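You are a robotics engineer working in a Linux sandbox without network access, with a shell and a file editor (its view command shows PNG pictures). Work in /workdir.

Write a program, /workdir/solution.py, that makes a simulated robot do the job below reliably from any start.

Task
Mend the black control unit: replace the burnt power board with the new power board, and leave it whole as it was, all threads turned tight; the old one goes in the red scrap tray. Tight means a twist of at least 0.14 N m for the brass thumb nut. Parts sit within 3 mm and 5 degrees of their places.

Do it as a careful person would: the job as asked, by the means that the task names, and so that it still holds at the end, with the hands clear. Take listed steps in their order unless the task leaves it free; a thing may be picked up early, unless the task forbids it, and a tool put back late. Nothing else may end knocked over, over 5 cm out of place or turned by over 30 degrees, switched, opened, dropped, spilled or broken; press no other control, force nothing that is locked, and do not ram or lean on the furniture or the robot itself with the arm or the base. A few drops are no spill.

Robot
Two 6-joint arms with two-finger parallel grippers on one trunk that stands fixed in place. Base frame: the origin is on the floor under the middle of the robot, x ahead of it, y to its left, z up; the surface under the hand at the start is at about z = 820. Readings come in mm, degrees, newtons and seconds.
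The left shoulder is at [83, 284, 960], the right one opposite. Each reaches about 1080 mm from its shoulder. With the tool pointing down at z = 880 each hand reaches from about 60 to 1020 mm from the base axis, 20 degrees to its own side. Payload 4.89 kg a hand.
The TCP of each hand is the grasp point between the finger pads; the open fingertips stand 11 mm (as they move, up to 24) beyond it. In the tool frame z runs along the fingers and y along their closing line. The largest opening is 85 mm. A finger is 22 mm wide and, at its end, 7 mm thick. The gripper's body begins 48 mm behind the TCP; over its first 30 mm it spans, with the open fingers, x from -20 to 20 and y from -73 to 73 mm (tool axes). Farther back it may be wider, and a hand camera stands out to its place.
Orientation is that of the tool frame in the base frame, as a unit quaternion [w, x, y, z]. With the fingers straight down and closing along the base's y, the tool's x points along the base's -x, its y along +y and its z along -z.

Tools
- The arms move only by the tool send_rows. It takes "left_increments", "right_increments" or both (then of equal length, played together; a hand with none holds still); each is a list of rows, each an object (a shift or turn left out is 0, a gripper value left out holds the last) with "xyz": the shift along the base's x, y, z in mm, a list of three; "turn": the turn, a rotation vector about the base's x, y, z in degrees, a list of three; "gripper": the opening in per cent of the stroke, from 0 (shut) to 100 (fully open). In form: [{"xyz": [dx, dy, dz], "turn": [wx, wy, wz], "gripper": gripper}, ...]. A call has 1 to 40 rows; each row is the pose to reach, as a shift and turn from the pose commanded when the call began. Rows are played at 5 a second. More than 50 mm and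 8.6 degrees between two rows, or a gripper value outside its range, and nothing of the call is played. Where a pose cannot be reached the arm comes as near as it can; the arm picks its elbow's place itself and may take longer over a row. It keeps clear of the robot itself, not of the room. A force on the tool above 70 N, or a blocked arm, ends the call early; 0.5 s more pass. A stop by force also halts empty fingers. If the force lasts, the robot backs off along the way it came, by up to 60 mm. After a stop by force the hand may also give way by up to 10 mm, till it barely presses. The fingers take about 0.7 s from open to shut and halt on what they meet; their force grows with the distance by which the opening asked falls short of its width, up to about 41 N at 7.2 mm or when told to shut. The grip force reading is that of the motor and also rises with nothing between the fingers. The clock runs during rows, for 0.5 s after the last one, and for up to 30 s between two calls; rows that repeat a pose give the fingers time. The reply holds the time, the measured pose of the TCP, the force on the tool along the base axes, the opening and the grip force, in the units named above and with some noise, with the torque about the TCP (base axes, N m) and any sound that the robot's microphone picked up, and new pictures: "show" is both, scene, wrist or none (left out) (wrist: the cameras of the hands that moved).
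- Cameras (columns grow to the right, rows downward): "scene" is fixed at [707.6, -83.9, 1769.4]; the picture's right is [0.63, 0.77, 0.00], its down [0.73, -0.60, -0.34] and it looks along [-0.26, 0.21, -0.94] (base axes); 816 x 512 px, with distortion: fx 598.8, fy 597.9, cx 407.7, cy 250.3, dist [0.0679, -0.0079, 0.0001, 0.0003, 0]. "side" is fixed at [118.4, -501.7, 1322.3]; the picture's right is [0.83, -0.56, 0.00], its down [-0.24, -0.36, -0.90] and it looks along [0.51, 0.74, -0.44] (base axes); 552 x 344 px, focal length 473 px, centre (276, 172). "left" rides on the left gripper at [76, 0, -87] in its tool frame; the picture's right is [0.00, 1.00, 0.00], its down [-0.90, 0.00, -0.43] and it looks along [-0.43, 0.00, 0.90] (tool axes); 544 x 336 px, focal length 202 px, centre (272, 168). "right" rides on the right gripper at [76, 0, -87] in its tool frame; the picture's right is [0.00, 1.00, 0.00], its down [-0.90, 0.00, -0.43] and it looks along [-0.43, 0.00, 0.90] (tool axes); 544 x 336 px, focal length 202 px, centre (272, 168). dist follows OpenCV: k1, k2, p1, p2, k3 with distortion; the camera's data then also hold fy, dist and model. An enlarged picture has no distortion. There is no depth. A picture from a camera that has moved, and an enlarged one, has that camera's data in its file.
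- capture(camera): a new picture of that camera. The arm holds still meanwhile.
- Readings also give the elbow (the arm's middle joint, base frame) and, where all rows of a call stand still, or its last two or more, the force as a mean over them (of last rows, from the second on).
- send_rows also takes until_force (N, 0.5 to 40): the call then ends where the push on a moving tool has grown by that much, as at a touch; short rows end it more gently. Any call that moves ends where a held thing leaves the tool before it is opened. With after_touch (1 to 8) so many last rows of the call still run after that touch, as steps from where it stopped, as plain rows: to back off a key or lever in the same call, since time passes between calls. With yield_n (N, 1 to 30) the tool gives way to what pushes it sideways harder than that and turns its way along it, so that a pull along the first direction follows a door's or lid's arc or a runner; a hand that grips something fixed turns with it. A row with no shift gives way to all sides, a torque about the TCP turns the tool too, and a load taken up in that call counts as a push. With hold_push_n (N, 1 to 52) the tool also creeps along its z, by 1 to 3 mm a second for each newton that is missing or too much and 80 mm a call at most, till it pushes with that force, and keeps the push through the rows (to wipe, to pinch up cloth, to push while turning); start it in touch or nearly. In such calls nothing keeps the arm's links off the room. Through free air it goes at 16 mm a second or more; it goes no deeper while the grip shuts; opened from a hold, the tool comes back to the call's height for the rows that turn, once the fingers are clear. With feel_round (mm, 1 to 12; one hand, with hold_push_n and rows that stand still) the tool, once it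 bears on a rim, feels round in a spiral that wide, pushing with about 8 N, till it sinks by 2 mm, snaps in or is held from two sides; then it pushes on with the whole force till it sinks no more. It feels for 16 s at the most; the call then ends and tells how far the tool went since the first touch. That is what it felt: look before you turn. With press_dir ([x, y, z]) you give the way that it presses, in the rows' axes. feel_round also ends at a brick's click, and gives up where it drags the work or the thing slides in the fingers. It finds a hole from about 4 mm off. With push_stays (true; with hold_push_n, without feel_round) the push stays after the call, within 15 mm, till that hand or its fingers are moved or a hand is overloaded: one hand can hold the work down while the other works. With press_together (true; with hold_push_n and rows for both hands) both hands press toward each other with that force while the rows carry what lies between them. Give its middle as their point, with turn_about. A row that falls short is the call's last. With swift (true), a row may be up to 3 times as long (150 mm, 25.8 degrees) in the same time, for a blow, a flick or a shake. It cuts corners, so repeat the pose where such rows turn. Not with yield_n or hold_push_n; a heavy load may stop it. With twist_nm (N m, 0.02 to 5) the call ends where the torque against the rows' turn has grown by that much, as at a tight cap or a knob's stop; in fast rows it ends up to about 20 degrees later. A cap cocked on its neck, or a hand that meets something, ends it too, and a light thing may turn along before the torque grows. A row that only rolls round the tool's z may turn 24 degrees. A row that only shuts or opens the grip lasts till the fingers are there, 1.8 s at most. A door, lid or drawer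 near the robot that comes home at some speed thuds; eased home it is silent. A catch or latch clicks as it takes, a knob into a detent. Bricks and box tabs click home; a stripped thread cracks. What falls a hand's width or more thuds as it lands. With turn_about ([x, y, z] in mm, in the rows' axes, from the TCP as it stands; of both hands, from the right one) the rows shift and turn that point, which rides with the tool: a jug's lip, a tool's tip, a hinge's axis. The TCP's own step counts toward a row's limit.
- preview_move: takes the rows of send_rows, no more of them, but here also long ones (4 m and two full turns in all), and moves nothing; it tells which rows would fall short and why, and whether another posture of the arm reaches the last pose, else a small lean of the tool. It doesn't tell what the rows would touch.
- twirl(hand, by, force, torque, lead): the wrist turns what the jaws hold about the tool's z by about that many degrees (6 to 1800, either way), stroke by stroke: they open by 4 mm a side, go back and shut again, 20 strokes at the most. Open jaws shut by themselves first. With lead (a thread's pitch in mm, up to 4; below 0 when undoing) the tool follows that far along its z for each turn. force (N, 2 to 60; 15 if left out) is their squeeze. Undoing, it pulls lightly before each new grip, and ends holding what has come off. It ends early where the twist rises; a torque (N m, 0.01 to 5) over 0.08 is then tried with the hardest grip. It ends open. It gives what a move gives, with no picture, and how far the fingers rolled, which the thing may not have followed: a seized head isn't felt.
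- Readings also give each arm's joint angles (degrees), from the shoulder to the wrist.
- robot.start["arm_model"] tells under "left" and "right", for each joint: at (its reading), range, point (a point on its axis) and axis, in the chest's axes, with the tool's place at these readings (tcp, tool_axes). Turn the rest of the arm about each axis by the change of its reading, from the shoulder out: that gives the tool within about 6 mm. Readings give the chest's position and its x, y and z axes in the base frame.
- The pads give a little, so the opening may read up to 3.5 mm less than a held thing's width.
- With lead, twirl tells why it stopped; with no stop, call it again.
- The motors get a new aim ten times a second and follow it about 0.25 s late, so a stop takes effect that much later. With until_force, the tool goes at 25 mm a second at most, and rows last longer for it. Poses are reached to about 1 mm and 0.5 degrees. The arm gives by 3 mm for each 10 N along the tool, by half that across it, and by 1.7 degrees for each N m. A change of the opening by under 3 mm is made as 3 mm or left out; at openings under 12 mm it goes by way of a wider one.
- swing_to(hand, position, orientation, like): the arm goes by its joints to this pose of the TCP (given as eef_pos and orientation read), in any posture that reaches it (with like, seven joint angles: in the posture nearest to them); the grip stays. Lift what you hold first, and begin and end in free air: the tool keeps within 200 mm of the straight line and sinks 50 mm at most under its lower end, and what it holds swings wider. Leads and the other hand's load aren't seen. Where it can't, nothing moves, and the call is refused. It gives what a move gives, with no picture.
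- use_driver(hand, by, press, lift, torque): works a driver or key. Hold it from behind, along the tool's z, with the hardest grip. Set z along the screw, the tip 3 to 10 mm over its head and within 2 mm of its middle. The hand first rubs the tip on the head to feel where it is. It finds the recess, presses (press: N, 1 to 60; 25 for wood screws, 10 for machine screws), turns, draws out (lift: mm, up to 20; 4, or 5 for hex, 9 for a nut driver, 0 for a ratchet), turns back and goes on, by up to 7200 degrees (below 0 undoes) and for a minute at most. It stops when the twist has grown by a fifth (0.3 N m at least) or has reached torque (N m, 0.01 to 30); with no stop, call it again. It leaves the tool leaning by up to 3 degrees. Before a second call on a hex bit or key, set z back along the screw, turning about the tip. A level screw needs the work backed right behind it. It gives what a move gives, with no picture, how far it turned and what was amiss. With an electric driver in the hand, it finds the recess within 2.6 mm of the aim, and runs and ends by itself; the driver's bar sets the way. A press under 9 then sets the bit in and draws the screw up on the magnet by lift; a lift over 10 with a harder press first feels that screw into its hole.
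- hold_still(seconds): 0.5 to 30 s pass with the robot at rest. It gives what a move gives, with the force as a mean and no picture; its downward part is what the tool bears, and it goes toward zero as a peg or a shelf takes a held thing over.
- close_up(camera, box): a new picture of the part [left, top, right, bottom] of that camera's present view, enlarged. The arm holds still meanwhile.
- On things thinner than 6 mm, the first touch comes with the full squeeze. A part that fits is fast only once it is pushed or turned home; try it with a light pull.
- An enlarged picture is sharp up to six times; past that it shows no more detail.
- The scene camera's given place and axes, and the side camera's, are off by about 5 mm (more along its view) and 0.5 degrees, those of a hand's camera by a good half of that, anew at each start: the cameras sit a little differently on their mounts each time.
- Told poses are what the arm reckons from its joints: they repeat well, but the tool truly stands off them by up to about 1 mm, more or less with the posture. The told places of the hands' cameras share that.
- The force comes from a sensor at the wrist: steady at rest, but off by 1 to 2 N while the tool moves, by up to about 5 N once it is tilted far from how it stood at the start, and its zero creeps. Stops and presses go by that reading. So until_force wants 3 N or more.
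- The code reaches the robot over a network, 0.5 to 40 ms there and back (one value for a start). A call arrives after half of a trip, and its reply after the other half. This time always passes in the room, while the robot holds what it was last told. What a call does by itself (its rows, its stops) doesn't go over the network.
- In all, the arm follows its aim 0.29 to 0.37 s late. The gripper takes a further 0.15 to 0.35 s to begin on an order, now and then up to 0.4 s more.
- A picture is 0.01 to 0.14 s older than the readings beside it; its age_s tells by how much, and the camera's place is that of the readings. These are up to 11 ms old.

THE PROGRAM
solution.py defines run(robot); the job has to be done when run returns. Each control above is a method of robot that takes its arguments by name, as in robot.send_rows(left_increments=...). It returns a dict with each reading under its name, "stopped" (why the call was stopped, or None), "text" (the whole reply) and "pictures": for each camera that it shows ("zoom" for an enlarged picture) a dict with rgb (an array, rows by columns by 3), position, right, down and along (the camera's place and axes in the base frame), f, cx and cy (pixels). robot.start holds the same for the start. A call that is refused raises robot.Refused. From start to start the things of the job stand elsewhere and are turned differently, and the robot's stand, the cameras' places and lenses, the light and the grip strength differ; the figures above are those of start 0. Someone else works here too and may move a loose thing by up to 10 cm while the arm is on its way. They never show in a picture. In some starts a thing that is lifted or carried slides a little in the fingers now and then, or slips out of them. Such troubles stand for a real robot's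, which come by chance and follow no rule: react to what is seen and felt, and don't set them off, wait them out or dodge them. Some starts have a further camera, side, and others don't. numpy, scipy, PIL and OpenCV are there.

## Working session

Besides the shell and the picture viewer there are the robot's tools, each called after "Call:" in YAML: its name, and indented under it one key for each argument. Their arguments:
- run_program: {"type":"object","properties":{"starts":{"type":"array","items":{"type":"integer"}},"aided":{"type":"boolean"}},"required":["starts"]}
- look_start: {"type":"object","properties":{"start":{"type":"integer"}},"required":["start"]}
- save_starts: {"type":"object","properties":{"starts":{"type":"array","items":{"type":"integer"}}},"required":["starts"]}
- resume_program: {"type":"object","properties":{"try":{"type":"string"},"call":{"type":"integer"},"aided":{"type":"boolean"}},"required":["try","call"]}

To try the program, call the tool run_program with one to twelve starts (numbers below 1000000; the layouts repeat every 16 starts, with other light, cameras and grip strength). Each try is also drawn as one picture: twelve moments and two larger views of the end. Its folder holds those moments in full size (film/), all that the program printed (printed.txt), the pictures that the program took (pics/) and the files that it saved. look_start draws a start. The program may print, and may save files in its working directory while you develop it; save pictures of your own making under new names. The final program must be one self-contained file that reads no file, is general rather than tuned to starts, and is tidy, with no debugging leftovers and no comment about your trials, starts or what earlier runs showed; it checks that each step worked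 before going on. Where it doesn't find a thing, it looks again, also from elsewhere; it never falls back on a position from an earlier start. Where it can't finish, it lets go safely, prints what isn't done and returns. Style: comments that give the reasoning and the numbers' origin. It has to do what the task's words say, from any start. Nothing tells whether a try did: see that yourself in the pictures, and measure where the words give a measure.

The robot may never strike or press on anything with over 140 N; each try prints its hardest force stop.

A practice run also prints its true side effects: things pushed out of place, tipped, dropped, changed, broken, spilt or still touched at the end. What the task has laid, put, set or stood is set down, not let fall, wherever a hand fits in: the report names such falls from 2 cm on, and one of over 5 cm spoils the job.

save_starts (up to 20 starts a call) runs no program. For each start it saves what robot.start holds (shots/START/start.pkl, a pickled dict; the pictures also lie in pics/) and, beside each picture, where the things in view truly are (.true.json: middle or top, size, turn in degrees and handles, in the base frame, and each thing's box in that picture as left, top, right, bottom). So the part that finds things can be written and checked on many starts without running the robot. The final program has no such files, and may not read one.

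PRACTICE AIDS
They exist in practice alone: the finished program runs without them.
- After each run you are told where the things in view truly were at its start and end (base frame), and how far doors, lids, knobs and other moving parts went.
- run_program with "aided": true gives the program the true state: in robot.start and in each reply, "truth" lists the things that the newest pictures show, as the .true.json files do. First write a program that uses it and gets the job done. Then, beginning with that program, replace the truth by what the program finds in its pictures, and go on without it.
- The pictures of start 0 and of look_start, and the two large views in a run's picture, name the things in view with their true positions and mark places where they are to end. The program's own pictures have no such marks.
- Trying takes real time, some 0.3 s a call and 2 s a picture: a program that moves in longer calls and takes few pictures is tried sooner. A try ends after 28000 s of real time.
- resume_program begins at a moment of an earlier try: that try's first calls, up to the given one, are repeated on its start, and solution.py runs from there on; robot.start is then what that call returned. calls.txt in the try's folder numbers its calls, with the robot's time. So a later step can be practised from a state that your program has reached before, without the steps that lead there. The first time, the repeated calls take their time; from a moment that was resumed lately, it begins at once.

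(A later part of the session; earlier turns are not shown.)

```bash
cd /workdir/dev; cat src/70_repair.py
```

```text
# ----------------------------------------------------------------------------
# The repair. Each step starts from what it finds, so that it can be tried again.
# ----------------------------------------------------------------------------

PITCH = 1.0             # of the studs' thread
TURNS = 6.1             # from the thread's start to the lid
TIGHT = 0.14            # N m, as the task says


class Repair(Holding):

    def __init__(self, robot):
        super().__init__(robot)
        self.origin = None      # where the unit stood, if it had to be brought nearer

    def find_case(self):
        """Look at the case from straight above, with the hand in line with it."""
        def vantage():
            hand = self.hand
            options = [self.case.at @ flat(0, 0, TRANSIT, end) @ DOWN for end in (0, 180)]
            options = [T for T in options if hand.reaches(T)]
            if not options:
                return self.overlook(self.case)
            return hand, min(options, key=lambda T: abs(hand.split(T)[5] - hand.split(hand.aim)[5]))

        self.case.shape = UNIT if self.lid.mounted else CASE
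        self.find(self.case, vantage)

    def keep_berths(self, drawing_arm):
        """Keep a place free for each part, the hardest to serve first; tells whether all got one.

        The two power boards, if they have to change grips on their way, share one place.
        """
        for thing in self.things:
            thing.berth = None
        for thing, goals, exact in ((self.new, self.seats(self.new), True),
                                    (self.burnt, self.tray_places(), False)):
            if not self.plan(thing, thing.at, goals, exact):
                self.burnt.berth = self.parking(thing, goals, exact).goal
        for thing in (self.logic, self.lid, *self.nuts):
            arms = [self.hand, drawing_arm] if thing is self.logic else [self.hand]
            thing.berth = next(self.spots(thing, arms), [None])[0]
            if thing.berth is None:
                return False
        return True

    def workable(self, T):
        """Whether the job can be done, with 6 mm of reach to spare, on a unit that stands at T."""
        standing, farther = self.case.at, pose((6, 0, 0)) @ T
        self.note(self.case, T)
        try:
            drawing = self.rim_hold(farther)
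            return (drawing and all(self.lid_hold(farther, seat) for seat in NUT_SEATS)
                    and self.keep_berths(drawing[0]))
        except Setback:
            return False
        finally:
            self.note(self.case, standing)

    def bring_near(self):
        """If the two arms cannot work on the unit where it stands, carry it to where they can."""
        case = self.case

        def planner():
            for thing in self.things:
                thing.berth = None
            distance = np.maximum(*(norm(self.grid - arm.base, axis=-1) for arm in self.arms.values()))
            for goals in itertools.islice(self.spots(case, [self.hand], cost=3 * distance), 15):
                for goal in sorted(goals, key=lambda goal: apart(goal, case.at)[1])[:8]:
                    plan = self.plan(case, case.at, [goal])
                    if plan and self.workable(goal):
                        return plan
            raise Setback('there is no place where both hands can work on the unit')

        self.find_case()
        if not self.workable(case.at):
            if self.origin is None:
                self.origin = case.at
            self.set_down(self.fetch(case, planner))
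            self.chart()

    def put_back(self):
        """A unit that is well within the task's 5 cm and 30 degrees of its place is spared another carry."""
        if self.origin is not None and np.any(np.greater(apart(self.origin, self.case.at), (35, 20))):
            self.set_down(self.take(self.case, [self.origin], False))

    def rolls(self, point, start, end, rise=0.0):
        """Steps that roll the upright hand about a point, from one turn of the wrist to another."""
        shares = np.linspace(0, 1, int(np.ceil(abs(end - start) / 23.8)) + 1)[1:]      # 24 degrees a row
        return [(self.hand.upright(point + UP * rise * s, start + (end - start) * s), None) for s in shares]

    def regrip(self, point, start, end, opening):
        """Steps that let go of a nut, turn the wrist back and take it again."""
        here = self.hand.upright(point, start)
        return [(here, None), (here, NUT.grip_width + 6), *self.rolls(point, start, end),
                (self.hand.upright(point, end), opening)]

    @contextmanager
    def at_nut(self, nut):
        """Have the hand over a nut and the unit held down; gives the ends of the wrist's stroke."""
        self.find_case()
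        found = self.lid_hold(self.case.at, nut.seat)
        if not found:
            raise Setback('no second hand can reach the lid to hold it down')
        low, high, hold = found
        hand, before = self.hand, self.case.at
        waiting = hover(hand.upright(nut.at[:3, 3], (low + high) / 2))
        self.travel(hand, waiting, 28)
        with self.holding(hold):
            # Pressing may have shifted it a little; the two hands now hide much of it.
            if not self.confirm(hand.name, self.case, sure=0.25) or max(apart(before, self.case.at)) > 4:
                raise Setback('the unit has moved')
            try:
                yield low, high
            finally:
                self.let_go(hand)
                hand.move(waiting)

    def unscrew(self, nut):
        """Turn a nut off its stud and lift it away."""
        hand = self.hand
        with self.at_nut(nut) as (low, high):
            travel = (high - low) / 360 * PITCH
            start = apply(nut.at, (0, 0, NUT.grip_z))
            self.straddle(hand, nut, hand.upright(start, low))
            hand.set_fingers(0)
            for stroke in range(int(2 * TURNS * PITCH / travel)):
                point = start + UP * min(stroke * travel, TURNS * PITCH)
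                # An opening of 16 mm squeezes with about 25 N.
                steps = self.regrip(point, high, low, 16) if stroke else []
                hand.play(steps + self.rolls(point, low, high, travel))
                if (stroke + 1) * travel > (TURNS + 0.2) * PITCH:
                    self.clasp(hand, nut, lifted(nut.at, TURNS * PITCH))
                    if self.draw():
                        return self.lift()
                    self.load = None
            raise Setback(f'the {nut.name} does not come off')

    def unplug(self, logic):
        """Draw the logic board out; it is a push fit, which holds more than the case weighs."""
        self.find_case()
        found = self.rim_hold(self.case.at)
        if not found:
            raise Setback('no second hand can reach the case to hold it down')
        arm, grip, hold = found
        self.travel(arm, logic.at @ grip)
        self.grasp(arm, logic, grip)
        with self.holding(hold):
            if not self.draw(10):       # its plug lets go at about 6 N
                raise Setback('the logic board does not come out')
        self.lift()

    def pick_off(self, lid):
        self.find_case()
        self.fetch(lid, lambda: self.parking(lid))

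    def remove(self, thing, draw):
        """Take a part off the unit and leave it on the table."""
        if thing.mounted:
            draw(thing)
            self.park()

    def tray_places(self):
        """Either way along the tray, a board fits in it within 18 degrees."""
        return [self.tray.at @ flat(0, 0, TRAY_FLOOR, end + yaw) for end in (0, 180) for yaw in (0, -18, 18)]

    def scrap(self):
        burnt, tray = self.burnt, self.tray
        if burnt.mounted:
            self.find_case()
        self.find(tray)
        self.set_down(self.take(burnt, self.tray_places(), False))
        self.find(tray)
        T = inv(tray.at) @ burnt.at
        if np.any(abs(T[:2, 3]) > np.subtract(TRAY.half, POWER.half[1])) or tilt_of(T) > 6:
            raise Setback('the burnt power board is not in the tray')

    def insert(self, thing, tips, rest):
        """Bring a part down over studs or pins with their tips at that height, to rest mm over its seat."""
        hand = self.hand
        self.find_case()
        goal = self.take(thing, self.seats(thing), True)
        entry = tips - thing.seat[2, 3]
        for _ in range(2):
            self.carry(goal)
            height = self.lower(goal, entry)
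            if rest + 2.5 < height < entry + 3:     # it stands on the tips: feel for the holes
                hand.play([(hand.aim, None)] * 5, hold_push_n=8, feel_round=4)
                self.check_hold()
                height = self.height_over(goal)
            # A part that seems too high may have slid down in the fingers; a look will tell.
            if -2.5 < height - rest < min(SAG, entry - rest - 3):
                thing.mounted, thing.at = True, goal
                return
        raise Setback(f'the {thing.name} does not go down into its place')

    def leave_seated(self, thing, rest=0.0):
        """Let go of a part in its seat and see that it lies there."""
        self.release(lifted(self.case.at @ thing.seat, rest))
        self.travel(self.hand, self.hand.aim, OPEN)
        if not (self.confirm(self.hand.name, thing) and self.sits(thing)):
            self.stray = thing
            raise Setback(f'the {thing.name} does not lie in its place')

    def fit_loose(self, thing, tips, rest=0.0):
        """Fit a part that simply rests in its place."""
        if not thing.mounted:
            self.insert(thing, tips, rest)
            self.leave_seated(thing, rest)

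    def fit_logic(self):
        """The logic board rests 1 mm high until about 15 N snap it into its plug."""
        hand, logic = self.hand, self.logic
        if logic.mounted:
            self.find_case()
            grip = self.plan(logic, logic.at, [logic.at], True).grip
            self.travel(hand, logic.at @ grip)
            self.grasp(hand, logic, grip)
        else:
            self.insert(logic, STUD_TIP, 1)
        snapped, zero = False, hand.read('force')[2]
        while not snapped and hand.read('force')[2] < zero + 28 and self.height_over(logic.at) > -4:
            snapped = 'snap' in hand.play([(lifted(hand.aim, -depth), None) for depth in (1, 2, 2)])['text']
        pressed = hand.read('force')[2] > zero + 25
        hand.move(hand.tool)
        self.leave_seated(logic)
        if not (snapped or pressed):
            raise Setback('the logic board does not snap in')

    def tighten(self, point, start):
        """Turn a nut on with the hardest grip, 2 degrees at a time; returns the greatest twist.

        It goes from snug to tight within 4 degrees. Half as much again as the task asks
        covers the sensor's noise and the thread's friction.
        """
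        hand, twist = self.hand, 0.0
        zero = hand.read('moment')[2]
        hand.set_fingers(0)
        for turn in np.arange(start - 2, start - 61, -2):
            hand.play([(hand.upright(point, turn), None)] * 2)
            twist = max(twist, hand.read('moment')[2] - zero)
            if twist > 1.5 * TIGHT:
                break
        return twist, turn

    def fit_nut(self, nut):
        hand = self.hand
        self.fit_loose(nut, STUD_TIP, NUT_REST)
        with self.at_nut(nut) as (low, high):
            travel = (high - low) / 360 * PITCH
            point = apply(nut.at, (0, 0, NUT.grip_z + 1))
            self.straddle(hand, nut, hand.upright(point, high))
            turn = high
            for turns in (TURNS + 0.3, 1, 1, 2):
                for _ in range(int(np.ceil(turns * PITCH / travel))):
                    # 1.5 mm of push start the thread; so light a grip slips once the nut is snug.
                    pushed = point - 1.5 * UP
                    hand.play(self.regrip(point, turn, high, 17) + [(hand.upright(pushed, high), None)]
                              + self.rolls(pushed, high, low, -travel))
                    turn = low
                hand.play(self.regrip(point, turn, high, None) + [(hand.upright(point, high), None)])
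                twist, turn = self.tighten(point, high)
                if hand.read('gripper_width') < 14:
                    self.stray = nut
                    raise Setback(f'the {nut.name} has come off its stud')
                if twist > 1.35 * TIGHT:
                    return
            raise Setback(f'the {nut.name} does not come tight')

    def steps(self):
        """What has to be done, in its order: words, method and arguments."""
        return [
            ('find the things', self.survey),
            ('bring the unit within reach', self.bring_near),
            ('calibrate the camera', self.calibrate),
            *((f'take off the {nut.name}', self.remove, nut, self.unscrew) for nut in self.nuts),
            ('take off the lid', self.remove, self.lid, self.pick_off),
            ('take out the logic board', self.remove, self.logic, self.unplug),
            ('lay the burnt power board in the scrap tray', self.scrap),
            ('fit the new power board', self.fit_loose, self.new, PIN_TIP),
            ('plug in the logic board', self.fit_logic),
            ('put on the lid', self.fit_loose, self.lid, STUD_TIP),
            *((f'screw the {nut.name} tight', self.fit_nut, nut) for nut in self.nuts),
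            ('put the unit back', self.put_back),
        ]

    def withdraw(self):
        """Set down what is still held, wherever it first touches, and take both hands away."""
        self.let_go(*self.arms.values())
        if self.load:
            with suppress(Setback):
                self.park()
        if self.load:
            arm = self.load.arm
            arm.feel(lifted(arm.aim, -self.height_over(flat(0, 0, TABLE - 5))), 10)
            self.release(arm.tool @ inv(self.load.grip))
        for arm in self.arms.values():
            self.rest(arm)


def run(robot):
    repair = Repair(robot)
    steps = repair.steps()
    try:
        while steps:
            repair.persist(*steps[0][1:])
            del steps[0]
    except (Setback, robot.Refused) as reason:
        print(f'Stopped: {reason}. Not done:', '; '.join(step[0] for step in steps))
    try:
        repair.withdraw()
    except (Setback, robot.Refused) as reason:
        print(f'The hands could not be taken away: {reason}.')
```

```bash
cd /workdir/dev; cat src/40_arm.py src/50_eyes.py
```

```text
# ----------------------------------------------------------------------------
# Moving.
# ----------------------------------------------------------------------------

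TABLE = 820.0                       # the stated height of the table
TRANSIT = 112.0                     # TCP over it at which a held part clears the unit's nuts by 15 mm
DOWN = pose(turn=(0, 180, 0))       # fingers straight down, the camera toward -x
OPEN = 85.0                         # largest opening
FINGERTIP = 24.0                    # how far nearly shut fingers reach beyond the TCP
REACH = 885.0                       # of an upright hand from its arm's base, by the links below
WRIST_TURN = 166.0                  # the wrist's last joint ends at 175 degrees either way


class Setback(Exception):
    """A step has not worked; the message says why."""


class Arm:
    """One arm with its hand and camera. Poses are those of the tool."""

    def __init__(self, robot, name, readings):
        self.robot, self.name, self.readings = robot, name, readings
        self.side = 1 if name == 'right' else -1
        self.base = np.add(robot.start['chest position'], robot.start['arm_model'][name]['point'][0])
        # High in front of its own shoulder, an arm is out of the other's way and of the cameras'.
        self.home = self.upright(self.base + (340, 0, 210))
        self.aim = self.tool        # the commanded pose, from which rows count
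        self.lens = inv(self.tool) @ View(robot.start['pictures'][name]).told
        self.mount = np.eye(4)
        self.calibrated = False
        self.zero = 0.0             # the upward force that the open hand read last
        self.emptied = None         # where the fingers were when something last left them

    def read(self, key):
        return np.array(self.readings[f'{self.name}_{key}'], float)

    @property
    def tool(self):
        w, x, y, z = self.read('orientation')
        return pose(self.read('eef_pos'), Rotation.from_quat([x, y, z, w]).as_rotvec(degrees=True))

    def bearing(self, point):
        """Direction of the plane that the arm bends in, which passes 134 mm outside its wrist."""
        x, y = point[:2] - self.base[:2]
        return np.degrees(np.arctan2(y, x) - self.side * np.arcsin(134 / max(np.hypot(x, y), 135)))

    def split(self, T):
        """A pose as x, y, z, lean about x and y, and the wrist's turn from its middle."""
        axis = np.cross(-UP, T[:3, 2])
        lean = axis / (norm(axis) + 1e-12) * (180 - tilt_of(T))
        yaw = yaw_of(pose(turn=-lean) @ T @ DOWN)
        return np.r_[T[:3, 3], lean[:2], wrap(yaw - self.bearing(T[:3, 3]))]

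    def join(self, values):
        point, lean, turn = values[:3], values[3:5], values[5]
        return pose(point, (*lean, 0)) @ flat(0, 0, 0, turn + self.bearing(point)) @ DOWN

    def upright(self, point, turn=0.0):
        return self.join(np.r_[point, 0, 0, turn])

    def links(self, T):
        """The ends of the links from the upper arm's middle to the palm, or None if T is out of reach.

        The lengths are those of arm_model; 8 mm of the full stretch are kept in hand. The upper
        arm runs 138 mm inside the forearm; each wrist joint's housing stands out behind it.
        """
        along = T[:3, 2]
        third = T[:3, 3] - 242 * along
        inward = heading(self.bearing(third) + 90 * self.side)
        link = self.side * np.cross(along, inward)
        link /= norm(link)
        second = third - 100 * link
        first = second - 134 * inward
        line = first - self.base
        length = norm(line)
        if not 200 < length < 425 + 392 - 8 or abs(self.split(T)[5]) > WRIST_TURN + 2:
            return None
        part = (length ** 2 + 425 ** 2 - 392 ** 2) / (2 * length)
        over = self.side * np.cross(line, inward) * np.sqrt(425 ** 2 - part ** 2)
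        elbow = self.base + (line * part + over) / length
        return np.array([((self.base + elbow) / 2 + 138 * inward, elbow + 138 * inward), (elbow, first),
                         (first - 20 * inward, second), (second - 20 * link, third),
                         (third - 20 * along, T[:3, 3] - 90 * along)])

    def reaches(self, *poses):
        return all(self.links(T) is not None for T in poses)

    def balls(self, T, opening):
        """Links, fingers, camera and the box behind the hand as balls: x, y, z, radius.

        The links' radii take in the distance at which the robot stops one arm short of the other.
        """
        links = np.c_[self.links(T), np.tile([95, 43, 43, 43, 43], (2, 1)).T[..., None]]
        hand = [(0, side * (opening / 2 + out), z, radius) for side in (-1, 1)
                for out, z, radius in ((4, 8, 12), (10, -15, 15), (12, -45, 21))]
        hand = np.array(hand + [(76, 0, -97, 32), (-35, 0, -115, 30)], float)
        hand[:, :3] = apply(T, hand[:, :3])
        return np.r_[np.linspace(links[:, 0], links[:, 1], 12).reshape(-1, 4), hand]

    def path(self, start, end, step=45.0, roll=22.0):
        """Poses on the straight way to end that keep the wrist within its range."""
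        a, b = self.split(start), self.split(end)
        spin = b[5] + self.bearing(b[:3]) - a[5] - self.bearing(a[:3])
        count = max(1, norm(b[:3] - a[:3]) / step, abs(spin) / roll + norm(b[3:5] - a[3:5]) / 8)
        return [self.join(values) for values in np.linspace(a, b, int(np.ceil(count)) + 1)[1:]]

    def play(self, steps, **options):
        """Send poses, each with an opening in mm or None, as one call; returns its reply."""
        rows = []
        for T, opening in steps:
            rows.append({'xyz': (T - self.aim)[:3, 3].tolist(),
                         'turn': turn_of(T @ inv(self.aim)).tolist()})
            if opening is not None:
                rows[-1]['gripper'] = 100 * opening / OPEN
        reply = self.robot.send_rows(**{f'{self.name}_increments': rows}, **options)
        self.readings.update(reply)
        self.aim = self.tool if reply['stopped'] or 'hold_push_n' in options else steps[-1][0]
        if 'held thing' in (reply['stopped'] or ''):
            self.emptied = self.tool
        return reply

    def move(self, T, opening=None, step=45.0):
        """A move through free air; the last pose is repeated so that the arm has come to rest."""
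        for _ in range(3):
            # swift only lets the wrist roll at its usual speed while the hand travels.
            steps = [(P, opening) for P in self.path(self.aim, T, step) + [T]]
            reply = self.play(steps[:40], swift=True)
            distance, angle = apart(self.tool, T)
            if reply['stopped'] and 'held thing' not in reply['stopped']:
                break
            if distance < 2.5 and angle < 1.5:
                return
            self.aim = self.tool
        raise Setback(f'the {self.name} arm did not get where it was sent ({reply["stopped"]})')

    def settle(self, T):
        """Move to T and take out what the arm's friction and earlier stops have left over."""
        self.move(T)
        for _ in range(2):
            distance, angle = apart(self.tool, T)
            if distance < 0.25 and angle < 0.2:
                break
            self.aim = self.tool
            self.move(T)

    def feel(self, T, gently, force=4.0):
        """Move to T until something is touched, the last gently mm at 10 mm/s; tells if so.

        A stop takes a third of a second, in which the push grows by 3 N for each mm.
        """
        share = min(1.0, gently / (apart(self.aim, T)[0] + 1e-9))
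        near = self.join(share * self.split(self.aim) + (1 - share) * self.split(T))
        poses = self.path(self.aim, near, 5, 8) + self.path(near, T, 2, 8)
        return bool(self.play([(P, None) for P in poses + [T]], until_force=force)['stopped'])

    def set_fingers(self, opening):
        self.play([(self.aim, opening), (self.aim, None)])


def hover(T):
    """The pose over T at which a hand may travel."""
    return lifted(T, max(0.0, TABLE + TRANSIT - T[2, 3]))


def is_low(arm):
    return arm.aim[2, 3] < TABLE + TRANSIT - 3


def gap(a, b):
    """The free space between two sets of balls."""
    return np.min(norm(a[:, None, :3] - b[:, :3], axis=-1) - a[:, None, 3] - b[:, 3])


# ----------------------------------------------------------------------------
# Keeping track of the things on the bench.
# ----------------------------------------------------------------------------

CELL = 3.0              # of the chart of bare table
LEVEL_SLACK = (5, 5, 0.2, 0.05, 0.05, 5)    # a part that lies flat on a known support
ROUGH_SLACK = (5, 5, 4, 0.5, 0.5, 5)        # the same, with the stated errors of a camera's pose
FREE_SLACK = (5, 5, 6, 5, 5, 5)             # one that may lie on anything
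HELD_SLACK = (2, 1.5, 4, 1, 3, 1)           # the pads let a part slide and tip only in their plane


@dataclass(eq=False)
class Thing:
    name: str
    shape: Shape
    seat: np.ndarray = None     # its place in the case
    mounted: bool = False       # whether it sits there
    at: np.ndarray = None       # its pose where it last rested
    berth: np.ndarray = None    # a place on the table that is kept free for it


class Bench:
    """The robot, the things of the job and the ways to find them."""

    def __init__(self, robot):
        self.robot = robot
        readings = dict(robot.start)
        self.arms = {name: Arm(robot, name, readings) for name in ('right', 'left')}
        self.hand, self.helper = self.arms.values()     # the one that works, the one that holds
        self.fixed_cameras = [name for name in ('scene', 'side') if name in robot.start['pictures']]
        self.case = Thing('control unit', UNIT)
        self.tray = Thing('scrap tray', TRAY)
        self.new = Thing('new power board', POWER, POWER_SEAT)
        self.burnt = Thing('burnt power board', BURNT, POWER_SEAT, True)
        self.logic = Thing('logic board', LOGIC, LOGIC_SEAT, True)
        self.lid = Thing('lid', LID, LID_SEAT, True)
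        self.nuts = [Thing(f'{which} thumb nut', NUT, seat, True)
                     for which, seat in zip(('first', 'second'), NUT_SEATS)]
        self.things = [self.case, self.tray, self.new, self.burnt, self.logic, self.lid, *self.nuts]
        self.grid = level_grid((700, -120), 630, TABLE, CELL)
        self.bare = np.zeros(self.grid.shape[:2], bool)     # table with at most those things on it

    def note(self, thing, T):
        """Record a thing's pose; the parts in the case go with it."""
        thing.at = T
        for part in self.things:
            if thing is self.case and part.mounted:
                part.at = T @ part.seat

    def rise(self, arm):
        if is_low(arm):
            arm.move(hover(arm.aim), step=25)

    def rest(self, arm):
        if apart(arm.aim, arm.home)[0] > 10:
            self.rise(arm)
            arm.move(arm.home)

    def travel(self, arm, T, opening=None, step=45.0):
        """Bring a hand over T, above all things, with the other arm out of the way."""
        self.rest(self.helper if arm is self.hand else self.hand)
        self.rise(arm)
        arm.move(hover(T), opening, step)

    def view(self, camera, shape=None, T=None):
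        """A new picture of all that a camera sees, or of a part at T: None if that is out of view."""
        frame = View(self.robot.start['pictures'][camera])
        if camera in self.arms:
            arm = self.arms[camera]
            frame.told, frame.mount = arm.tool @ arm.lens, arm.mount
        size = np.array(frame.rgb.shape[1::-1])
        low, high = np.zeros(2), size
        if shape:
            x, y = np.add(shape.half, 12)
            corners = list(itertools.product((-x, x), (-y, y), (shape.face, shape.height)))
            uv = frame.project(apply(T, corners))[0]
            middle = (uv.min(axis=0) + uv.max(axis=0)) / 2
            if not frame.holds(middle):
                return None
            half = np.maximum(uv.max(axis=0) - middle, size / 12)    # sharp up to six times
            low, high = np.maximum(middle - half, 0), np.minimum(middle + half, size)
        reply = self.robot.close_up(camera=camera, box=[int(edge) for edge in (*low, *high)])
        return View(reply['pictures']['zoom'], frame.mount)

    def is_twin(self, view, thing, T):
        """Whether what a picture shows at T is the other nut, or the other power board."""
        for pair in (self.nuts, (self.new, self.burnt)):
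            poses = [T] + [other.at for other in pair if other is not thing and other.at is not None]
            if thing in pair and len(poses) > 1:
                uv, pixel = view.project([apply(P, UP * thing.shape.face) for P in poses])
                return norm(uv[1] - uv[0]) * pixel[0] < 1.5 * thing.shape.half[1]
        return False

    def confirm(self, camera, thing, guess=None, sure=0.5):
        """Look closely for a thing at a guess, or where it was; if it is there, note its pose.

        Fingers and tall parts may hide up to half of its edges. The case and the tray stand flat;
        a part that does not fit well as it was guessed may lie aslant, and a nut any way up.
        """
        guess = thing.at if guess is None else guess
        view = self.view(camera, thing.shape, guess)
        if view is None:
            return False
        level = LEVEL_SLACK if camera in self.arms and self.arms[camera].calibrated else ROUGH_SLACK
        tries = [(level, sure)] if thing.shape.tall else [(level, sure + 0.1), (FREE_SLACK, sure)]
        if thing.shape is NUT:
            tries = tries[:1] if tilt_of(guess) < TUMBLED else []
        for slack, least in tries:
            T, score = fit([view], thing.shape, guess, slack, 6)
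            if slack is FREE_SLACK and score < 0.7 and tilt_of(inv(guess) @ T) > 4:     # it may slant yet more
                T, score = max((T, score), fit([view], thing.shape, T, slack, 6), key=lambda found: found[1])
            if thing.shape in (POWER, BURNT):
                other, other_score = fit([view], thing.shape, T @ HALF_TURN, slack, 3)
                if other_score > score + 0.05:
                    T, score = other, other_score
            if score > least:
                self.note(thing, slid(guess, T) if slack is level else T)
                return True
        T = fit_outline([view], guess) if thing.shape is NUT else None
        if T is None or self.is_twin(view, thing, T):
            return False
        self.note(thing, T)
        return True

    def sight(self, camera, thing, radius):
        """Seek a thing in a camera's whole view, within radius of where it was."""
        view = self.view(camera)
        middle, heights = (700, 0), [TABLE]
        if thing.at is not None:
            middle = thing.at[:2, 3]
            if not thing.shape.tall:    # a fallen part may lie on another, in the case or on top of it
                heights += [TABLE + 25, TABLE + 50]
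        guesses = sum((seek(view, thing.shape, middle, radius, z) for z in heights), [])
        guesses = [T for _, T in sorted(guesses, key=lambda guess: -guess[0]) if not self.is_twin(view, thing, T)]
        for guess in guesses[:4]:
            # Only the lid's label tells from afar which way round a thing lies;
            # the others are taken to have turned by less than a quarter.
            if thing.at is not None and thing.shape not in (LID, UNIT, NUT) and apart(guess, thing.at)[1] > 90:
                guess = guess @ HALF_TURN
            if self.confirm(camera, thing, guess):
                return True
        return False

    def lookout(self, place, turn, height=210, arms=None):
        """An arm and its pose high over a place, or as near to that as one reaches."""
        point = np.r_[place[:2], TABLE + height]
        for back, arm in itertools.product(range(0, 900, 10), arms or self.arms.values()):
            way = (arm.base + (400, 0, 0) - point) * (1, 1, 0)
            T = arm.upright(point + back * way / norm(way), turn)
            if arm.reaches(T):
                return arm, T
        raise Setback('no camera gets over the place')

    def overlook(self, thing):
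        """A lookout on a thing; where the hand stops short, its camera is turned to the far side."""
        arm, T = self.lookout(thing.at[:, 3], 0, 160)
        if norm((T - thing.at)[:2, 3]) > 25:
            return self.lookout(thing.at[:, 3], 160)
        return arm, T

    def circle(self, place, turns, height):
        """Bring a hand's camera to one side of a place after another; yields the camera."""
        for turn in turns:
            arm, T = self.lookout(place, turn, height)
            self.travel(arm, T, OPEN)
            yield arm.name

    def search(self, thing):
        """Seek a thing with every camera and from several places."""
        places = [(550, -200), (800, -150), (750, 100), (450, 50)]
        if thing.at is not None:
            places.insert(0, thing.at[:2, 3])
        for place in places:
            if (any(self.sight(camera, thing, 500) for camera in self.fixed_cameras)
                    or any(self.sight(camera, thing, 400) for camera in self.circle(place, (0, 110, -110), 210))):
                return
            for arm in self.arms.values():
                self.rest(arm)
        raise Setback(f'the {thing.name} is nowhere to be seen')

    def find(self, thing, vantage=None):
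        """Make sure of a thing's pose from close by; vantage gives the arm and its pose for that.

        Things may have been moved or have fallen, so this ends only when the thing is seen
        where the hand was sent for it, if need be from another side than the hidden one.
        """
        for _ in range(5):
            arm, T = vantage() if vantage else self.overlook(thing)
            self.travel(arm, T, OPEN)
            expected = thing.at
            seen = self.confirm(arm.name, thing) or self.sight(arm.name, thing, 130)
            if not seen and not any(self.confirm(camera, thing)
                                    for camera in self.circle(expected[:, 3], (-120, 0, 120), 150)):
                self.search(thing)
                continue
            distance, angle = apart(expected, thing.at)
            if thing.shape is NUT:      # its turn about its axis does not show, and its lean only roughly
                angle = tilt_of(inv(expected) @ thing.at) / 2
            if distance < 12 and angle < 12:
                if not seen:
                    self.travel(arm, T, OPEN)
                return
        raise Setback(f'the {thing.name} cannot be seen clearly')

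    def locate(self, thing):
        """Find a part that has fallen. Its height follows from lines of sight from several sides."""
        self.find(thing)
        across, ends, views = [], [], []
        for camera in self.circle(thing.at[:, 3], (0, 120, -120, -60, 60, 165), 150):
            if self.confirm(camera, thing):
                views.append(self.view(camera, thing.shape, thing.at))
                top = apply(thing.at, UP * thing.shape.face)
                way = top - views[-1].told[:3, 3]
                across.append(np.eye(3) - np.outer(way, way) / (way @ way))
                ends.append(across[-1] @ top)
                self.bare |= bare_table(self.view(camera), self.grid)
            if len(views) == 3:
                break
        T = pose(np.linalg.solve(sum(across), sum(ends)) - top) @ thing.at if len(views) > 1 else None
        if T is not None and thing.shape is NUT:
            T = fit_outline(views, T)
        if T is None:
            raise Setback(f'it is not clear how the {thing.name} lies')
        if thing.shape is NUT and tilt_of(T) < TUMBLED and T[2, 3] < TABLE - 2:
            T = flat(*T[:2, 3], TABLE) @ tipped(180)    # on its head, its body is 4 mm lower than upright
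        elif tilt_of(T) * thing.shape.half[0] < np.degrees(1.2):    # so small a slant is within the fit's error
            T = flat(*T[:2, 3], TABLE if T[2, 3] < TABLE + 3 else T[2, 3], yaw_of(T))
        self.note(thing, T)

    def survey(self):
        """Find the things of the job and chart the bare table round the unit."""
        self.rest(self.helper)
        for thing in (self.case, self.new, self.tray):
            self.search(thing)
            self.bare |= self.footprint(thing, 10)
        self.find(self.case)
        self.chart()

    def chart(self):
        self.bare |= self.footprint(self.case, 10)      # the 10 mm take in its shadow
        # The second place is on the working hand's side, where it reaches most of the table.
        for aside, turn in ((0, -120), (0, 0), (0, 120), (-200, 120), (-200, 0), (-200, -120)):
            self.travel(*self.lookout(self.case.at[:2, 3] + (0, aside), turn, arms=[self.hand]), OPEN)
            self.bare |= bare_table(self.view(self.hand.name), self.grid)
        self.bare |= bare_table(self.view('scene'), self.grid)

    def calibrate(self):
        """Find how the working hand's camera really sits.

        Only its true mount makes the unit stand at one place from all sides and heights.
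        """
        hand, case = self.hand, self.case
        self.find(case, lambda: self.lookout(case.at[:, 3], -120, arms=[hand]))
        views = []
        for height, turn in ((210, -120), (210, 0), (210, 120), (TRANSIT, 120), (TRANSIT, 0), (TRANSIT, -120)):
            self.travel(*self.lookout(case.at[:, 3], turn, height, [hand]))
            views.append(self.view(hand.name, UNIT, case.at))
        views = [view for view in views if view]
        T, score = fit(views, UNIT, case.at, LEVEL_SLACK, 8, calibrate=True)
        if score < 0.6:
            raise Setback('the hand camera could not be calibrated')
        hand.mount, hand.calibrated = views[0].mount, True
        self.note(case, slid(case.at, T))

    def footprint(self, thing, margin=0, T=None):
        """The points of the chart that a thing covers."""
        local = apply(inv(levelled(thing.at if T is None else T)), self.grid)[..., :2]
        return np.all(abs(local) < np.add(thing.shape.half, thing.shape.margin) + margin, axis=-1)

    def at_points(self, chart, points):
        cells = np.rint((points[..., 1::-1] - self.grid[0, 0, 1::-1]) / CELL).astype(int)
        return chart[tuple(np.moveaxis(np.clip(cells, 0, len(chart) - 1), -1, 0))]

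    def spots(self, thing, arms, reach=REACH, cost=0.0):
        """Poses on bare table for a thing that the arms reach, place by place from the unit outward."""
        free = self.bare.copy()
        for other in self.things:
            T = other.berth if other.mounted else other.at
            if other is not thing and T is not None:
                free &= ~self.footprint(other, T=T)
        x, y = np.add(thing.shape.half, thing.shape.margin)
        room = distance_transform_edt(free, CELL)
        if thing.shape is NUT:      # off its own end of the unit, so that its way does not cross the lid
            cost = cost + norm(self.grid - apply(self.case.at, 2 * thing.seat[:3, 3]), axis=-1)
        else:                       # a place well away from edges and clutter is worth a longer way
            cost = cost + norm(self.grid - self.case.at[:3, 3], axis=-1) - 1.5 * np.minimum(room, 90)
        for arm in arms:
            cost[norm(self.grid[..., :2] - arm.base[:2], axis=-1) > reach] = np.inf
        probes = [(*xy, 0) for xy in itertools.product(np.linspace(-x, x, 13), np.linspace(-y, y, 8))]
        # The wider margin keeps a neighbour's edge from being taken for the thing's own.
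        for margin in (20, 10, 5):
            left = np.where(room > y + margin, cost, np.inf)
            while np.isfinite(left.min()):
                point = self.grid[np.unravel_index(left.argmin(), left.shape)]
                left[norm(self.grid - point, axis=-1) < 14] = np.inf
                poses = [flat(*point, yaw) for yaw in range(0, 360, 15)]
                clear = self.at_points(room, np.array([apply(T, probes) for T in poses])).min(axis=1) > margin
                if clear.any():
                    yield list(itertools.compress(poses, clear))
```

```bash
cd /workdir/dev; cat src/30_vision.py; cat debug.py; cat build.sh; cat sm.py
```

```text
# ----------------------------------------------------------------------------
# Seeing: colours find a part roughly, its edges then give its pose.
# ----------------------------------------------------------------------------

class View:
    """An undistorted picture and the pose of the camera that took it."""

    def __init__(self, picture, mount=np.eye(4)):
        self.rgb = np.asarray(picture['rgb'], np.float32)
        self.f = picture['f']
        self.centre = np.array([picture['cx'], picture['cy']]) - 0.5    # counted from a pixel's middle
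        self.told = np.eye(4)
        axes = np.array([picture[key] for key in ('right', 'down', 'along')]).T
        self.told[:3, :3] = Rotation.from_matrix(axes).as_matrix()
        self.told[:3, 3] = picture['position']
        self.mount = mount      # how the camera really sits, against its told pose

    def project(self, points, mount=None):
        """Pixels of base-frame points, and the size of a pixel there in mm."""
        camera = self.told @ (self.mount if mount is None else mount)
        local = (np.asarray(points) - camera[:3, 3]) @ camera[:3, :3]
        pixel = np.maximum(local[..., 2], 1.0) / self.f
        return self.centre + local[..., :2] / pixel[..., None], pixel

    def holds(self, uv, margin=1):
        size = np.array(self.rgb.shape[1::-1])
        return np.all((uv >= margin) & (uv <= size - 1 - margin), axis=-1)

    def sample(self, uv):
        uv = uv.astype(np.float32)
        return cv2.remap(self.rgb, uv[..., 0], uv[..., 1], cv2.INTER_LINEAR,
                         borderMode=cv2.BORDER_REPLICATE)

    def colours(self, grid):
        """For each colour, how well (0 to 1) the points of a grid show it.

        Colours are judged against the tan table top, which takes out exposure and colour cast.
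        """
        def tones(rgb):
            r, g, b = np.moveaxis(np.log(cv2.GaussianBlur(rgb, (0, 0), 0.7) + 8), -1, 0)
            return np.array([(r + g + b) / 3, r - g, g - b])

        def ramp(value, zero, one):
            return np.clip((value - zero) / (one - zero), 0, 1)

        all_over = tones(self.rgb)
        tan = (all_over[0] > 4) & (abs(all_over[1] - 0.3) < 0.18) & (abs(all_over[2] - 0.35) < 0.22)
        table = np.median(all_over[:, tan], axis=1) if tan.mean() > 0.02 else [4.95, 0.22, 0.29]
        uv = self.project(grid)[0]
        rgb = self.sample(uv)
        light, red, yellow = tones(rgb) - np.reshape(table, (3, 1, 1))
        # The table is redder than grey by 0.22 and yellower by 0.29.
        grey = ramp(np.hypot(red + 0.22, yellow + 0.29), 0.26, 0.16)
        maps = {
            'table': ramp(np.hypot(red, yellow), 0.19, 0.09) * ramp(abs(light + 0.2), 0.72, 0.52),
            'dark': grey * ramp(light, 0.15, -0.1),
            'white': grey * ramp(light, 0.0, 0.25),
            'green': ramp(red, -0.27, -0.4) * ramp(yellow, -0.3, -0.2),
            'blue': ramp(yellow, -0.42, -0.55) * ramp(red, -0.2, -0.3),
            'red': ramp(red, 0.2, 0.35) * ramp(yellow, 0.05, -0.05),
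            'brass': ramp(yellow, 0.08, 0.22) * ramp(abs(red), 0.4, 0.25),
            'brass or glare': (yellow > 0.3) & (red > -0.35) | (rgb[..., :2].min(axis=-1) > 249),
        }
        return {name: (value * self.holds(uv)).astype(np.float32) for name, value in maps.items()}


def level_grid(middle, radius, z, cell):
    steps = np.arange(-radius, radius + 1, cell)
    x, y = np.meshgrid(middle[0] + steps, middle[1] + steps)
    return np.stack([x, y, np.full_like(x, z)], axis=-1)


def seek(view, shape, middle, radius, z):
    """Likely poses, best first, of a part that lies level at height z: (score, pose) pairs."""
    cell = 1.5 if shape is NUT else 3.0
    grid = level_grid(middle, radius + shape.half[0], z + shape.face, cell)
    maps = view.colours(grid)
    around = level_grid((0, 0), cell * np.ceil(norm(shape.paint[0][2]) / cell), 0, cell)
    yaws = [0] if shape is NUT else range(0, 360, 8)
    scores = []
    for yaw in yaws:
        local = apply(flat(0, 0, 0, -yaw), around)[..., :2]
        owner = np.full(local.shape[:2], -1)
        for i, (_, _, half, at) in enumerate(shape.paint):
            owner[np.all(abs(local - at) <= half, axis=-1)] = i
        kernels = {}
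        for i, (colour, weight, _, _) in enumerate(shape.paint):
            kernels[colour] = kernels.get(colour, 0) + weight * (owner == i) / np.sum(owner == i)
        scores.append(sum(cv2.filter2D(maps[colour], -1, kernel, borderType=cv2.BORDER_CONSTANT)
                          for colour, kernel in kernels.items()))
    best, turn = np.max(scores, axis=0), np.argmax(scores, axis=0)
    found = []
    while len(found) < 3 and best.max() > 0.3:
        at = np.unravel_index(best.argmax(), best.shape)
        found.append((best[at], flat(*grid[at][:2], z, yaws[turn[at]])))
        best[norm(grid - grid[at], axis=-1) < 1.6 * shape.half[1]] = 0
    return found


def match_edges(view, edges, T, reach):
    """Seek each edge point of a part at T in the picture, up to reach mm across its edge.

    Returns the points (part frame), where they were found, the edges' normals in the
    picture, which points are in view and which were found.
    """
    top, foot, outward, cue = (edges[:, i:i + 3] for i in (0, 3, 6, 9))
    uv, pixel = view.project(apply(T, top))
    along = view.project(apply(T, top + np.cross(UP, outward)))[0] - uv
    along /= norm(along, axis=1, keepdims=True) + 1e-9
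    across = along[:, ::-1] * (-1, 1)
    foot_uv = view.project(apply(T, foot))[0]
    use_foot = np.sum((foot_uv - uv) * across, axis=1, keepdims=True) > 0
    points, uv = np.where(use_foot, foot, top), np.where(use_foot, foot_uv, uv)
    shown = view.holds(uv, margin=4)

    span = max(reach / np.median(pixel), 2.0)
    step = max(0.5, span / 30)
    offsets = np.arange(-np.ceil(span / step) - 6, np.ceil(span / step) + 7) * step
    line = uv[:, None] + offsets[None, :, None] * across[:, None]
    colour = np.mean([view.sample(line + k * along[:, None]) for k in (-1.2, 0, 1.2)], axis=0)
    # The 8 grey levels added keep the grain of black faces from counting as an edge.
    level = np.einsum('nkc,nc->nk', np.log(colour + 8), cue)
    fall = -5 * gaussian_filter1d(level, 2.0, axis=1, order=1)      # about the step's height
    peak = (fall >= np.roll(fall, 1, 1)) & (fall >= np.roll(fall, -1, 1)) & (abs(offsets) <= span)
    merit = peak * np.sqrt(np.maximum(fall, 0)) * np.exp(-0.35 * (offsets / span) ** 2)
    best = np.argmax(merit, axis=1)
    found = shown & ((fall * peak)[np.arange(len(edges)), best] > 0.15)
    # Logs pull an edge toward its dark side, so its place is taken from the plain colours.
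    change = np.sum(gaussian_filter1d(colour, 1.0, axis=1, order=1) ** 2, axis=2)
    weight = (change + 1e-6) * (abs(np.arange(len(offsets)) - best[:, None]) <= 4)
    place = uv + (weight @ offsets / weight.sum(axis=1))[:, None] * across
    return points, place, across, shown, found


def edge_misfit(view, matched, T, mount=None):
    """How far, in pixels, each point that was found lies off its edge."""
    points, place, across, _, found = matched
    return found * np.sum((view.project(apply(T, points), mount)[0] - place) * across, axis=1)


def clear_edges(view, shape, T):
    """The edges of a part, less those of its outline behind which its own wall shows."""
    if not shape.tall:
        return shape.edges
    place, outward = shape.edges[:, :3], shape.edges[:, 6:9]
    outline = np.any(abs(place[:, :2]) >= shape.half, axis=1)
    facing = np.sum((apply(inv(T), view.told[:3, 3]) - place) * outward, axis=1) > -3
    return shape.edges[~(outline & facing)]


def agreement(view, edges, T):
    """The share of a part's edge points that the picture bears out.

    It is the lesser of two shares, along and across the part, because a part
    that has shifted lengthwise still bears out its long sides.
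    """
    matched = match_edges(view, edges, T, 1.0)
    shown, found = matched[3:]
    tolerance = max(1.5, 0.4 / view.project(T[:3, 3])[1])
    good = found & (abs(edge_misfit(view, matched, T)) < tolerance)
    weight = edges[:, 6:8] ** 2
    return np.min(good @ weight / np.maximum(shown @ weight, weight.sum(axis=0) / 2 + 1))


def fit(views, shape, guess, slack, reach, calibrate=False):
    """Move a part's pose until its edges lie on those in the pictures; returns pose and agreement.

    slack: how far the guess may be off along and about the part's axes (mm, degrees).
    reach: how far from the guess edges are sought at first (mm).
    With calibrate, the mount of the views' camera is fitted too.
    """
    # The mount's slack is the stated error of a hand's camera.
    slack = np.array([*slack, *([3, 3, 3, 0.4, 0.4, 0.4] if calibrate else [])], float)
    edges = [clear_edges(view, shape, guess) for view in views]
    x = np.zeros(len(slack))

    def unpack(x):
        d = x * slack
        return guess @ pose(d[:3], d[3:6]), pose(d[6:9], d[9:]) if calibrate else None

    def misfit(x):
        T, mount = unpack(x)
        return np.concatenate([edge_misfit(v, m, T, mount) for v, m in zip(views, matches)])

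    for reach in np.r_[np.geomspace(reach, 1.0, 4), 1.0]:
        T = unpack(x)[0]
        matches = [match_edges(v, e, T, reach) for v, e in zip(views, edges)]
        # Ever narrower weights let go of points that fell on fingers, shadows or other things.
        widest = max(1.0, 0.5 * reach / views[0].project(T[:3, 3])[1])
        for width in np.geomspace(widest, max(0.7, widest / 4), 4):
            weight = 1 / (1 + (misfit(x) / width) ** 2) / width
            x = least_squares(lambda x: np.r_[misfit(x) * weight, x], x, method='lm', max_nfev=40).x
        if calibrate:
            for view in views:
                view.mount = unpack(x)[1]
    T = unpack(x)[0]
    return T, np.mean([agreement(v, e, T) for v, e in zip(views, edges)])


def fit_outline(views, guess):
    """The pose of a nut that may have tipped over, from the brass blobs near a guess, or None.

    Blob and nut are compared by how far they extend in 36 directions of each picture.
    """
    middle = apply(guess, (0, 0, NUT_MIDDLE))
    grid = level_grid(middle, 40, middle[2], 0.4)
    directions = np.array([heading(angle)[:2] for angle in range(0, 360, 10)]).T
    extents = []
    for view in views:
        blobs = label(binary_closing(view.colours(grid)['brass or glare'], iterations=5))[0]
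        weights = np.bincount(blobs.ravel(), np.exp(-norm(grid - middle, axis=-1) / 10).ravel())[1:]
        if not weights.size:
            return None
        extents.append((view.project(grid[blobs == weights.argmax() + 1])[0] @ directions).max(axis=0))

    def misfit(x):
        rims = apply(flat(*x[:4]) @ tipped(x[4]), NUT_RIMS)
        shown = [view.project(rims) for view in views]
        return np.concatenate([((uv @ directions).max(axis=0) - extent) * pixel.mean()
                               for (uv, pixel), extent in zip(shown, extents)])

    # It rests on its collar, on collar and body at 53 degrees, or on its side. On its head,
    # it has the same outline from above as upright.
    level, angle = support(guess)
    starts = [(yaw_of(level), angle), (0, 180 * (angle > 135)), *itertools.product(range(0, 360, 45), (53, 90))]
    fits = [least_squares(lambda x: np.r_[misfit(x), (x[2] - level[2, 3]) / 8, (x[3:] - start) / (100, 20)],
                          [*level[:3, 3], *start], loss='cauchy', f_scale=0.5, x_scale=(1, 1, 1, 5, 5), max_nfev=25)
            for start in starts]
    fits[0].cost *= 0.6     # one picture may leave it open which way the nut leans
    x = min(fits, key=lambda found: found.cost).x
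    if np.percentile(abs(misfit(x)), 70) > 0.7 or abs(x[2] - level[2, 3]) > 20:
        return None
    x[3:] = x[3] + 180 * (wrap(x[4]) < 0), abs(wrap(x[4]))
    if abs(x[4] - 90) > 90 - TUMBLED:       # it stands on one of its ends
        end = 180 * round(x[4] / 180)
        x[2:] = x[2] + apply(tipped(x[4]) - tipped(end), UP * NUT_MIDDLE)[2], yaw_of(level), end
    if len(views) == 1:     # one picture tells its distance badly, so it keeps its height
        way = x[:3] + UP * NUT_MIDDLE - views[0].told[:3, 3]
        x[:3] += way * (level[2, 3] - x[2]) / way[2]
    return flat(*x[:4]) @ tipped(x[4])


def bare_table(view, grid):
    """Which points of a grid on the table, with their neighbours, show bare table top."""
    # Seen coarsely or at a flat angle, a small thing such as a fuse would be missed.
    way = view.told[:3, 3] - grid
    sharp = view.project(grid)[1] * norm(way, axis=-1) / np.maximum(way[..., 2], 1) < 3.5
    return binary_erosion(sharp & (view.colours(grid)['table'] > 0.6))


# ---- development wrapper ----
import pickle as _pk, sys as _sys, time as _tm, traceback as _tb
np.set_printoptions(precision=2, suppress=True, linewidth=200)
_log = open('log.txt', 'w'); _n = dict(call=0, pic=0); _fits = []
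def show(T): return np.r_[T[:3, 3], yaw_of(T), turn_of(inv(levelled(T)) @ T)[:2]]
def LOG(*a): print(*a, file=_log, flush=True)
def _who():
    names = [f.name for f in _tb.extract_stack()[:-2] if not f.name.startswith(('_', '<')) and f.name not in ('run', 'play', 'main')]
    return '.'.join(names[-3:])
class _Robot:
    def __init__(s, r): s._r = r; s.start = r.start; s.Refused = r.Refused
    def __getattr__(s, k):
        def call(**kw):
            o = getattr(s._r, k)(**kw); _n['call'] += 1
            if k == 'close_up': _n['pic'] = _n['call']; o['pictures']['zoom']['call'] = _n['call']
            return o
        return call
_play = Arm.play
def play(self, steps, **o):
    r = _play(self, steps, **o); e = inv(steps[-1][0]) @ self.tool
    extra = [l for l in r['text'].split('\n') if not l.startswith(('time_s', 'left_', 'right_', 'chest', 'right joints', 'left joints', 'stopped', 'truth'))]
    LOG('%3d t%.1f %s %s n%d' % (_n['call'], r['time_s'], self.name[0], _who(), len(steps)), self.split(self.tool).round(1), 'e', (self.tool - steps[-1][0])[:3, 3].round(1), round(norm(turn_of(e)), 2),
        'F', self.read('force'), 'Mz', self.read('moment')[2], 'w', self.read('gripper_width'), (r['stopped'] or '')[:60], ' '.join(extra)[:120])
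    return r
Arm.play = play
_vi = View.__init__
def _init(self, p, mount=np.eye(4)): _vi(self, p, mount); self.call = p.get('call')
View.__init__ = _init
_fit = fit
def fit(views, shape, guess, slack, reach, calibrate=False):
    m0 = views[0].mount
    T, q = _fit(views, shape, guess, slack, reach, calibrate)
    name = [k for k, v in globals().items() if v is shape and k.isupper()][0]
    LOG('      fit', views[0].call, _who(), name, 'q %.2f' % q, show(T), 'd', show(inv(guess) @ T), *((views[0].mount[:3, 3], turn_of(views[0].mount)) if calibrate else ()))
    _fits.append(dict(calls=[v.call for v in views], shape=name, guess=guess, slack=slack, reach=reach, T=T, q=q, mount=views[0].mount, m0=m0, who=_who()))
    _pk.dump(_fits, open('fits.pkl', 'wb'))
    return T, q
_seek = seek
def seek(view, shape, middle, radius, z):
    r = _seek(view, shape, middle, radius, z); LOG('      seek', view.call, z, [(round(float(s), 2), show(T)[[0, 1, 3]]) for s, T in r]); return r
_run = run
def run(robot):
    t = _tm.time(); _run(_Robot(robot)); LOG('wall', _tm.time() - t)
def _trace(cls, name, fmt):
    f = getattr(cls, name)
    def g(self, *a, **k):
        r = f(self, *a, **k); LOG('      ' + name, *fmt(self, r, *a)); return r
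    setattr(cls, name, g)
_trace(Repair, 'lower', lambda s, r, *a: (s.load.thing.name, '%.1f' % r))
_trace(Repair, 'tighten', lambda s, r, *a: ('%.2f' % r[0], 'after %.0f' % (a[1] - r[1])))
_trace(Repair, 'slide', lambda s, r, b, n: (s.load.thing.name, _who(), '%.2f' % r, (inv(n) - inv(b))[:3, 3], turn_of(inv(n) @ b)))
_trace(Repair, 'locate', lambda s, r, t: (t.name, show(t.at), 'sits', s.sits(t)))
_trace(Repair, 'parking', lambda s, r, t, *a: (t.name, r.arm.name, show(r.goal)))
_persist = Repair.persist
def _p(self, step, *a):
    LOG('STEP', _n['call'], step.__name__, *[x.name for x in a if isinstance(x, Thing)]); return _persist(self, step, *a)
Repair.persist = _p
_si = Setback.__init__
def _sb(self, *a): _si(self, *a); LOG('SETBACK', _n['call'], *a)
Setback.__init__ = _sb
cd /workdir; cat dev/src/*.py > dev/final.py; if [ "$1" = final ]; then cp dev/final.py solution.py; else cat dev/final.py dev/debug.py $1 > solution.py; fi; python -c "import solution" && wc -l solution.py
import sys,glob,re
for d in sorted(glob.glob(f'/workdir/runs/{sys.argv[1]}_*')):
    L=open(d+'/log.txt').read().split('\n')
    tw=[l.split()[1]+'/'+l.split()[3] for l in L if l.startswith('      tighten')]
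    snd=re.findall(r'heard: (\w+)','\n'.join(L)); lo=[l.split()[-1] for l in L if l.startswith('      lower')]
    F=max(max(abs(float(v)) for v in m.split()) for m in re.findall(r' F \[(.*?)\]','\n'.join(L)))
    print(d.split('_')[-1],'tw',*tw,'|',*snd,'| lower',*lo,'| Fmax',F,'| SB',*[l.split()[1] for l in L if l.startswith('SETBACK')])
```

```bash
cd /workdir; cp -r dev/src dev/src_v27; ls runs | tail -10; python dev/sm.py 027; grep -n "STEP" runs/027_start103/log.txt | tail -6; grep -n "STEP" runs/027_start111/log.txt | tail -6
```

```text
026_start54
026_start63
027_start100
027_start101
027_start103
027_start105
027_start106
027_start108
027_start111
027_start99
start100 tw 0.27/14 0.24/2 | pop snap | lower 1.4 1.2 0.4 0.6 0.2 0.0 0.4 2.5 11.6 4.5 | Fmax 15.8 | SB
start101 tw 0.26/30 0.26/24 | pop snap | lower 0.8 1.3 5.2 0.7 0.3 -0.2 0.6 0.5 4.6 11.4 | Fmax 20.3 | SB
start103 tw 0.27/16 0.23/2 | pop snap | lower 1.1 0.6 -0.0 0.5 -0.0 0.1 0.7 2.5 -0.3 0.3 4.5 11.7 | Fmax 17.4 | SB 300 345
start105 tw 0.27/2 0.28/16 | pop snap | lower 0.8 1.5 0.4 0.8 -0.0 0.1 0.7 0.5 4.8 4.6 | Fmax 17.5 | SB
start106 tw 0.24/10 0.23/2 | pop snap | lower 0.9 0.7 -0.0 41.8 0.3 0.1 -0.3 0.7 -0.1 11.5 4.7 | Fmax 16.2 | SB 172
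start108 tw 0.24/18 0.27/2 | pop snap | lower 0.4 1.0 1.0 0.1 0.5 0.3 0.1 0.2 0.5 -0.1 4.5 4.6 | Fmax 16.3 | SB
start111 tw 0.28/2 0.25/6 | pop snap | lower 0.5 1.2 0.7 0.8 0.2 0.1 0.6 4.2 11.8 4.5 | Fmax 18.6 | SB
start99 tw 0.29/10 0.26/30 | pop snap | lower 0.8 0.8 -0.3 0.5 -0.1 0.1 8.9 32.5 16.2 4.7 4.5 | Fmax 16.2 | SB
235:STEP 216 fit_loose new power board
276:STEP 244 fit_logic
310:STEP 274 fit_loose lid
433:STEP 389 fit_nut first thumb nut
498:STEP 449 fit_nut second thumb nut
558:STEP 504 put_back
227:STEP 208 fit_loose new power board
265:STEP 236 fit_logic
299:STEP 266 fit_loose lid
329:STEP 292 fit_nut first thumb nut
389:STEP 347 fit_nut second thumb nut
450:STEP 403 put_back
```

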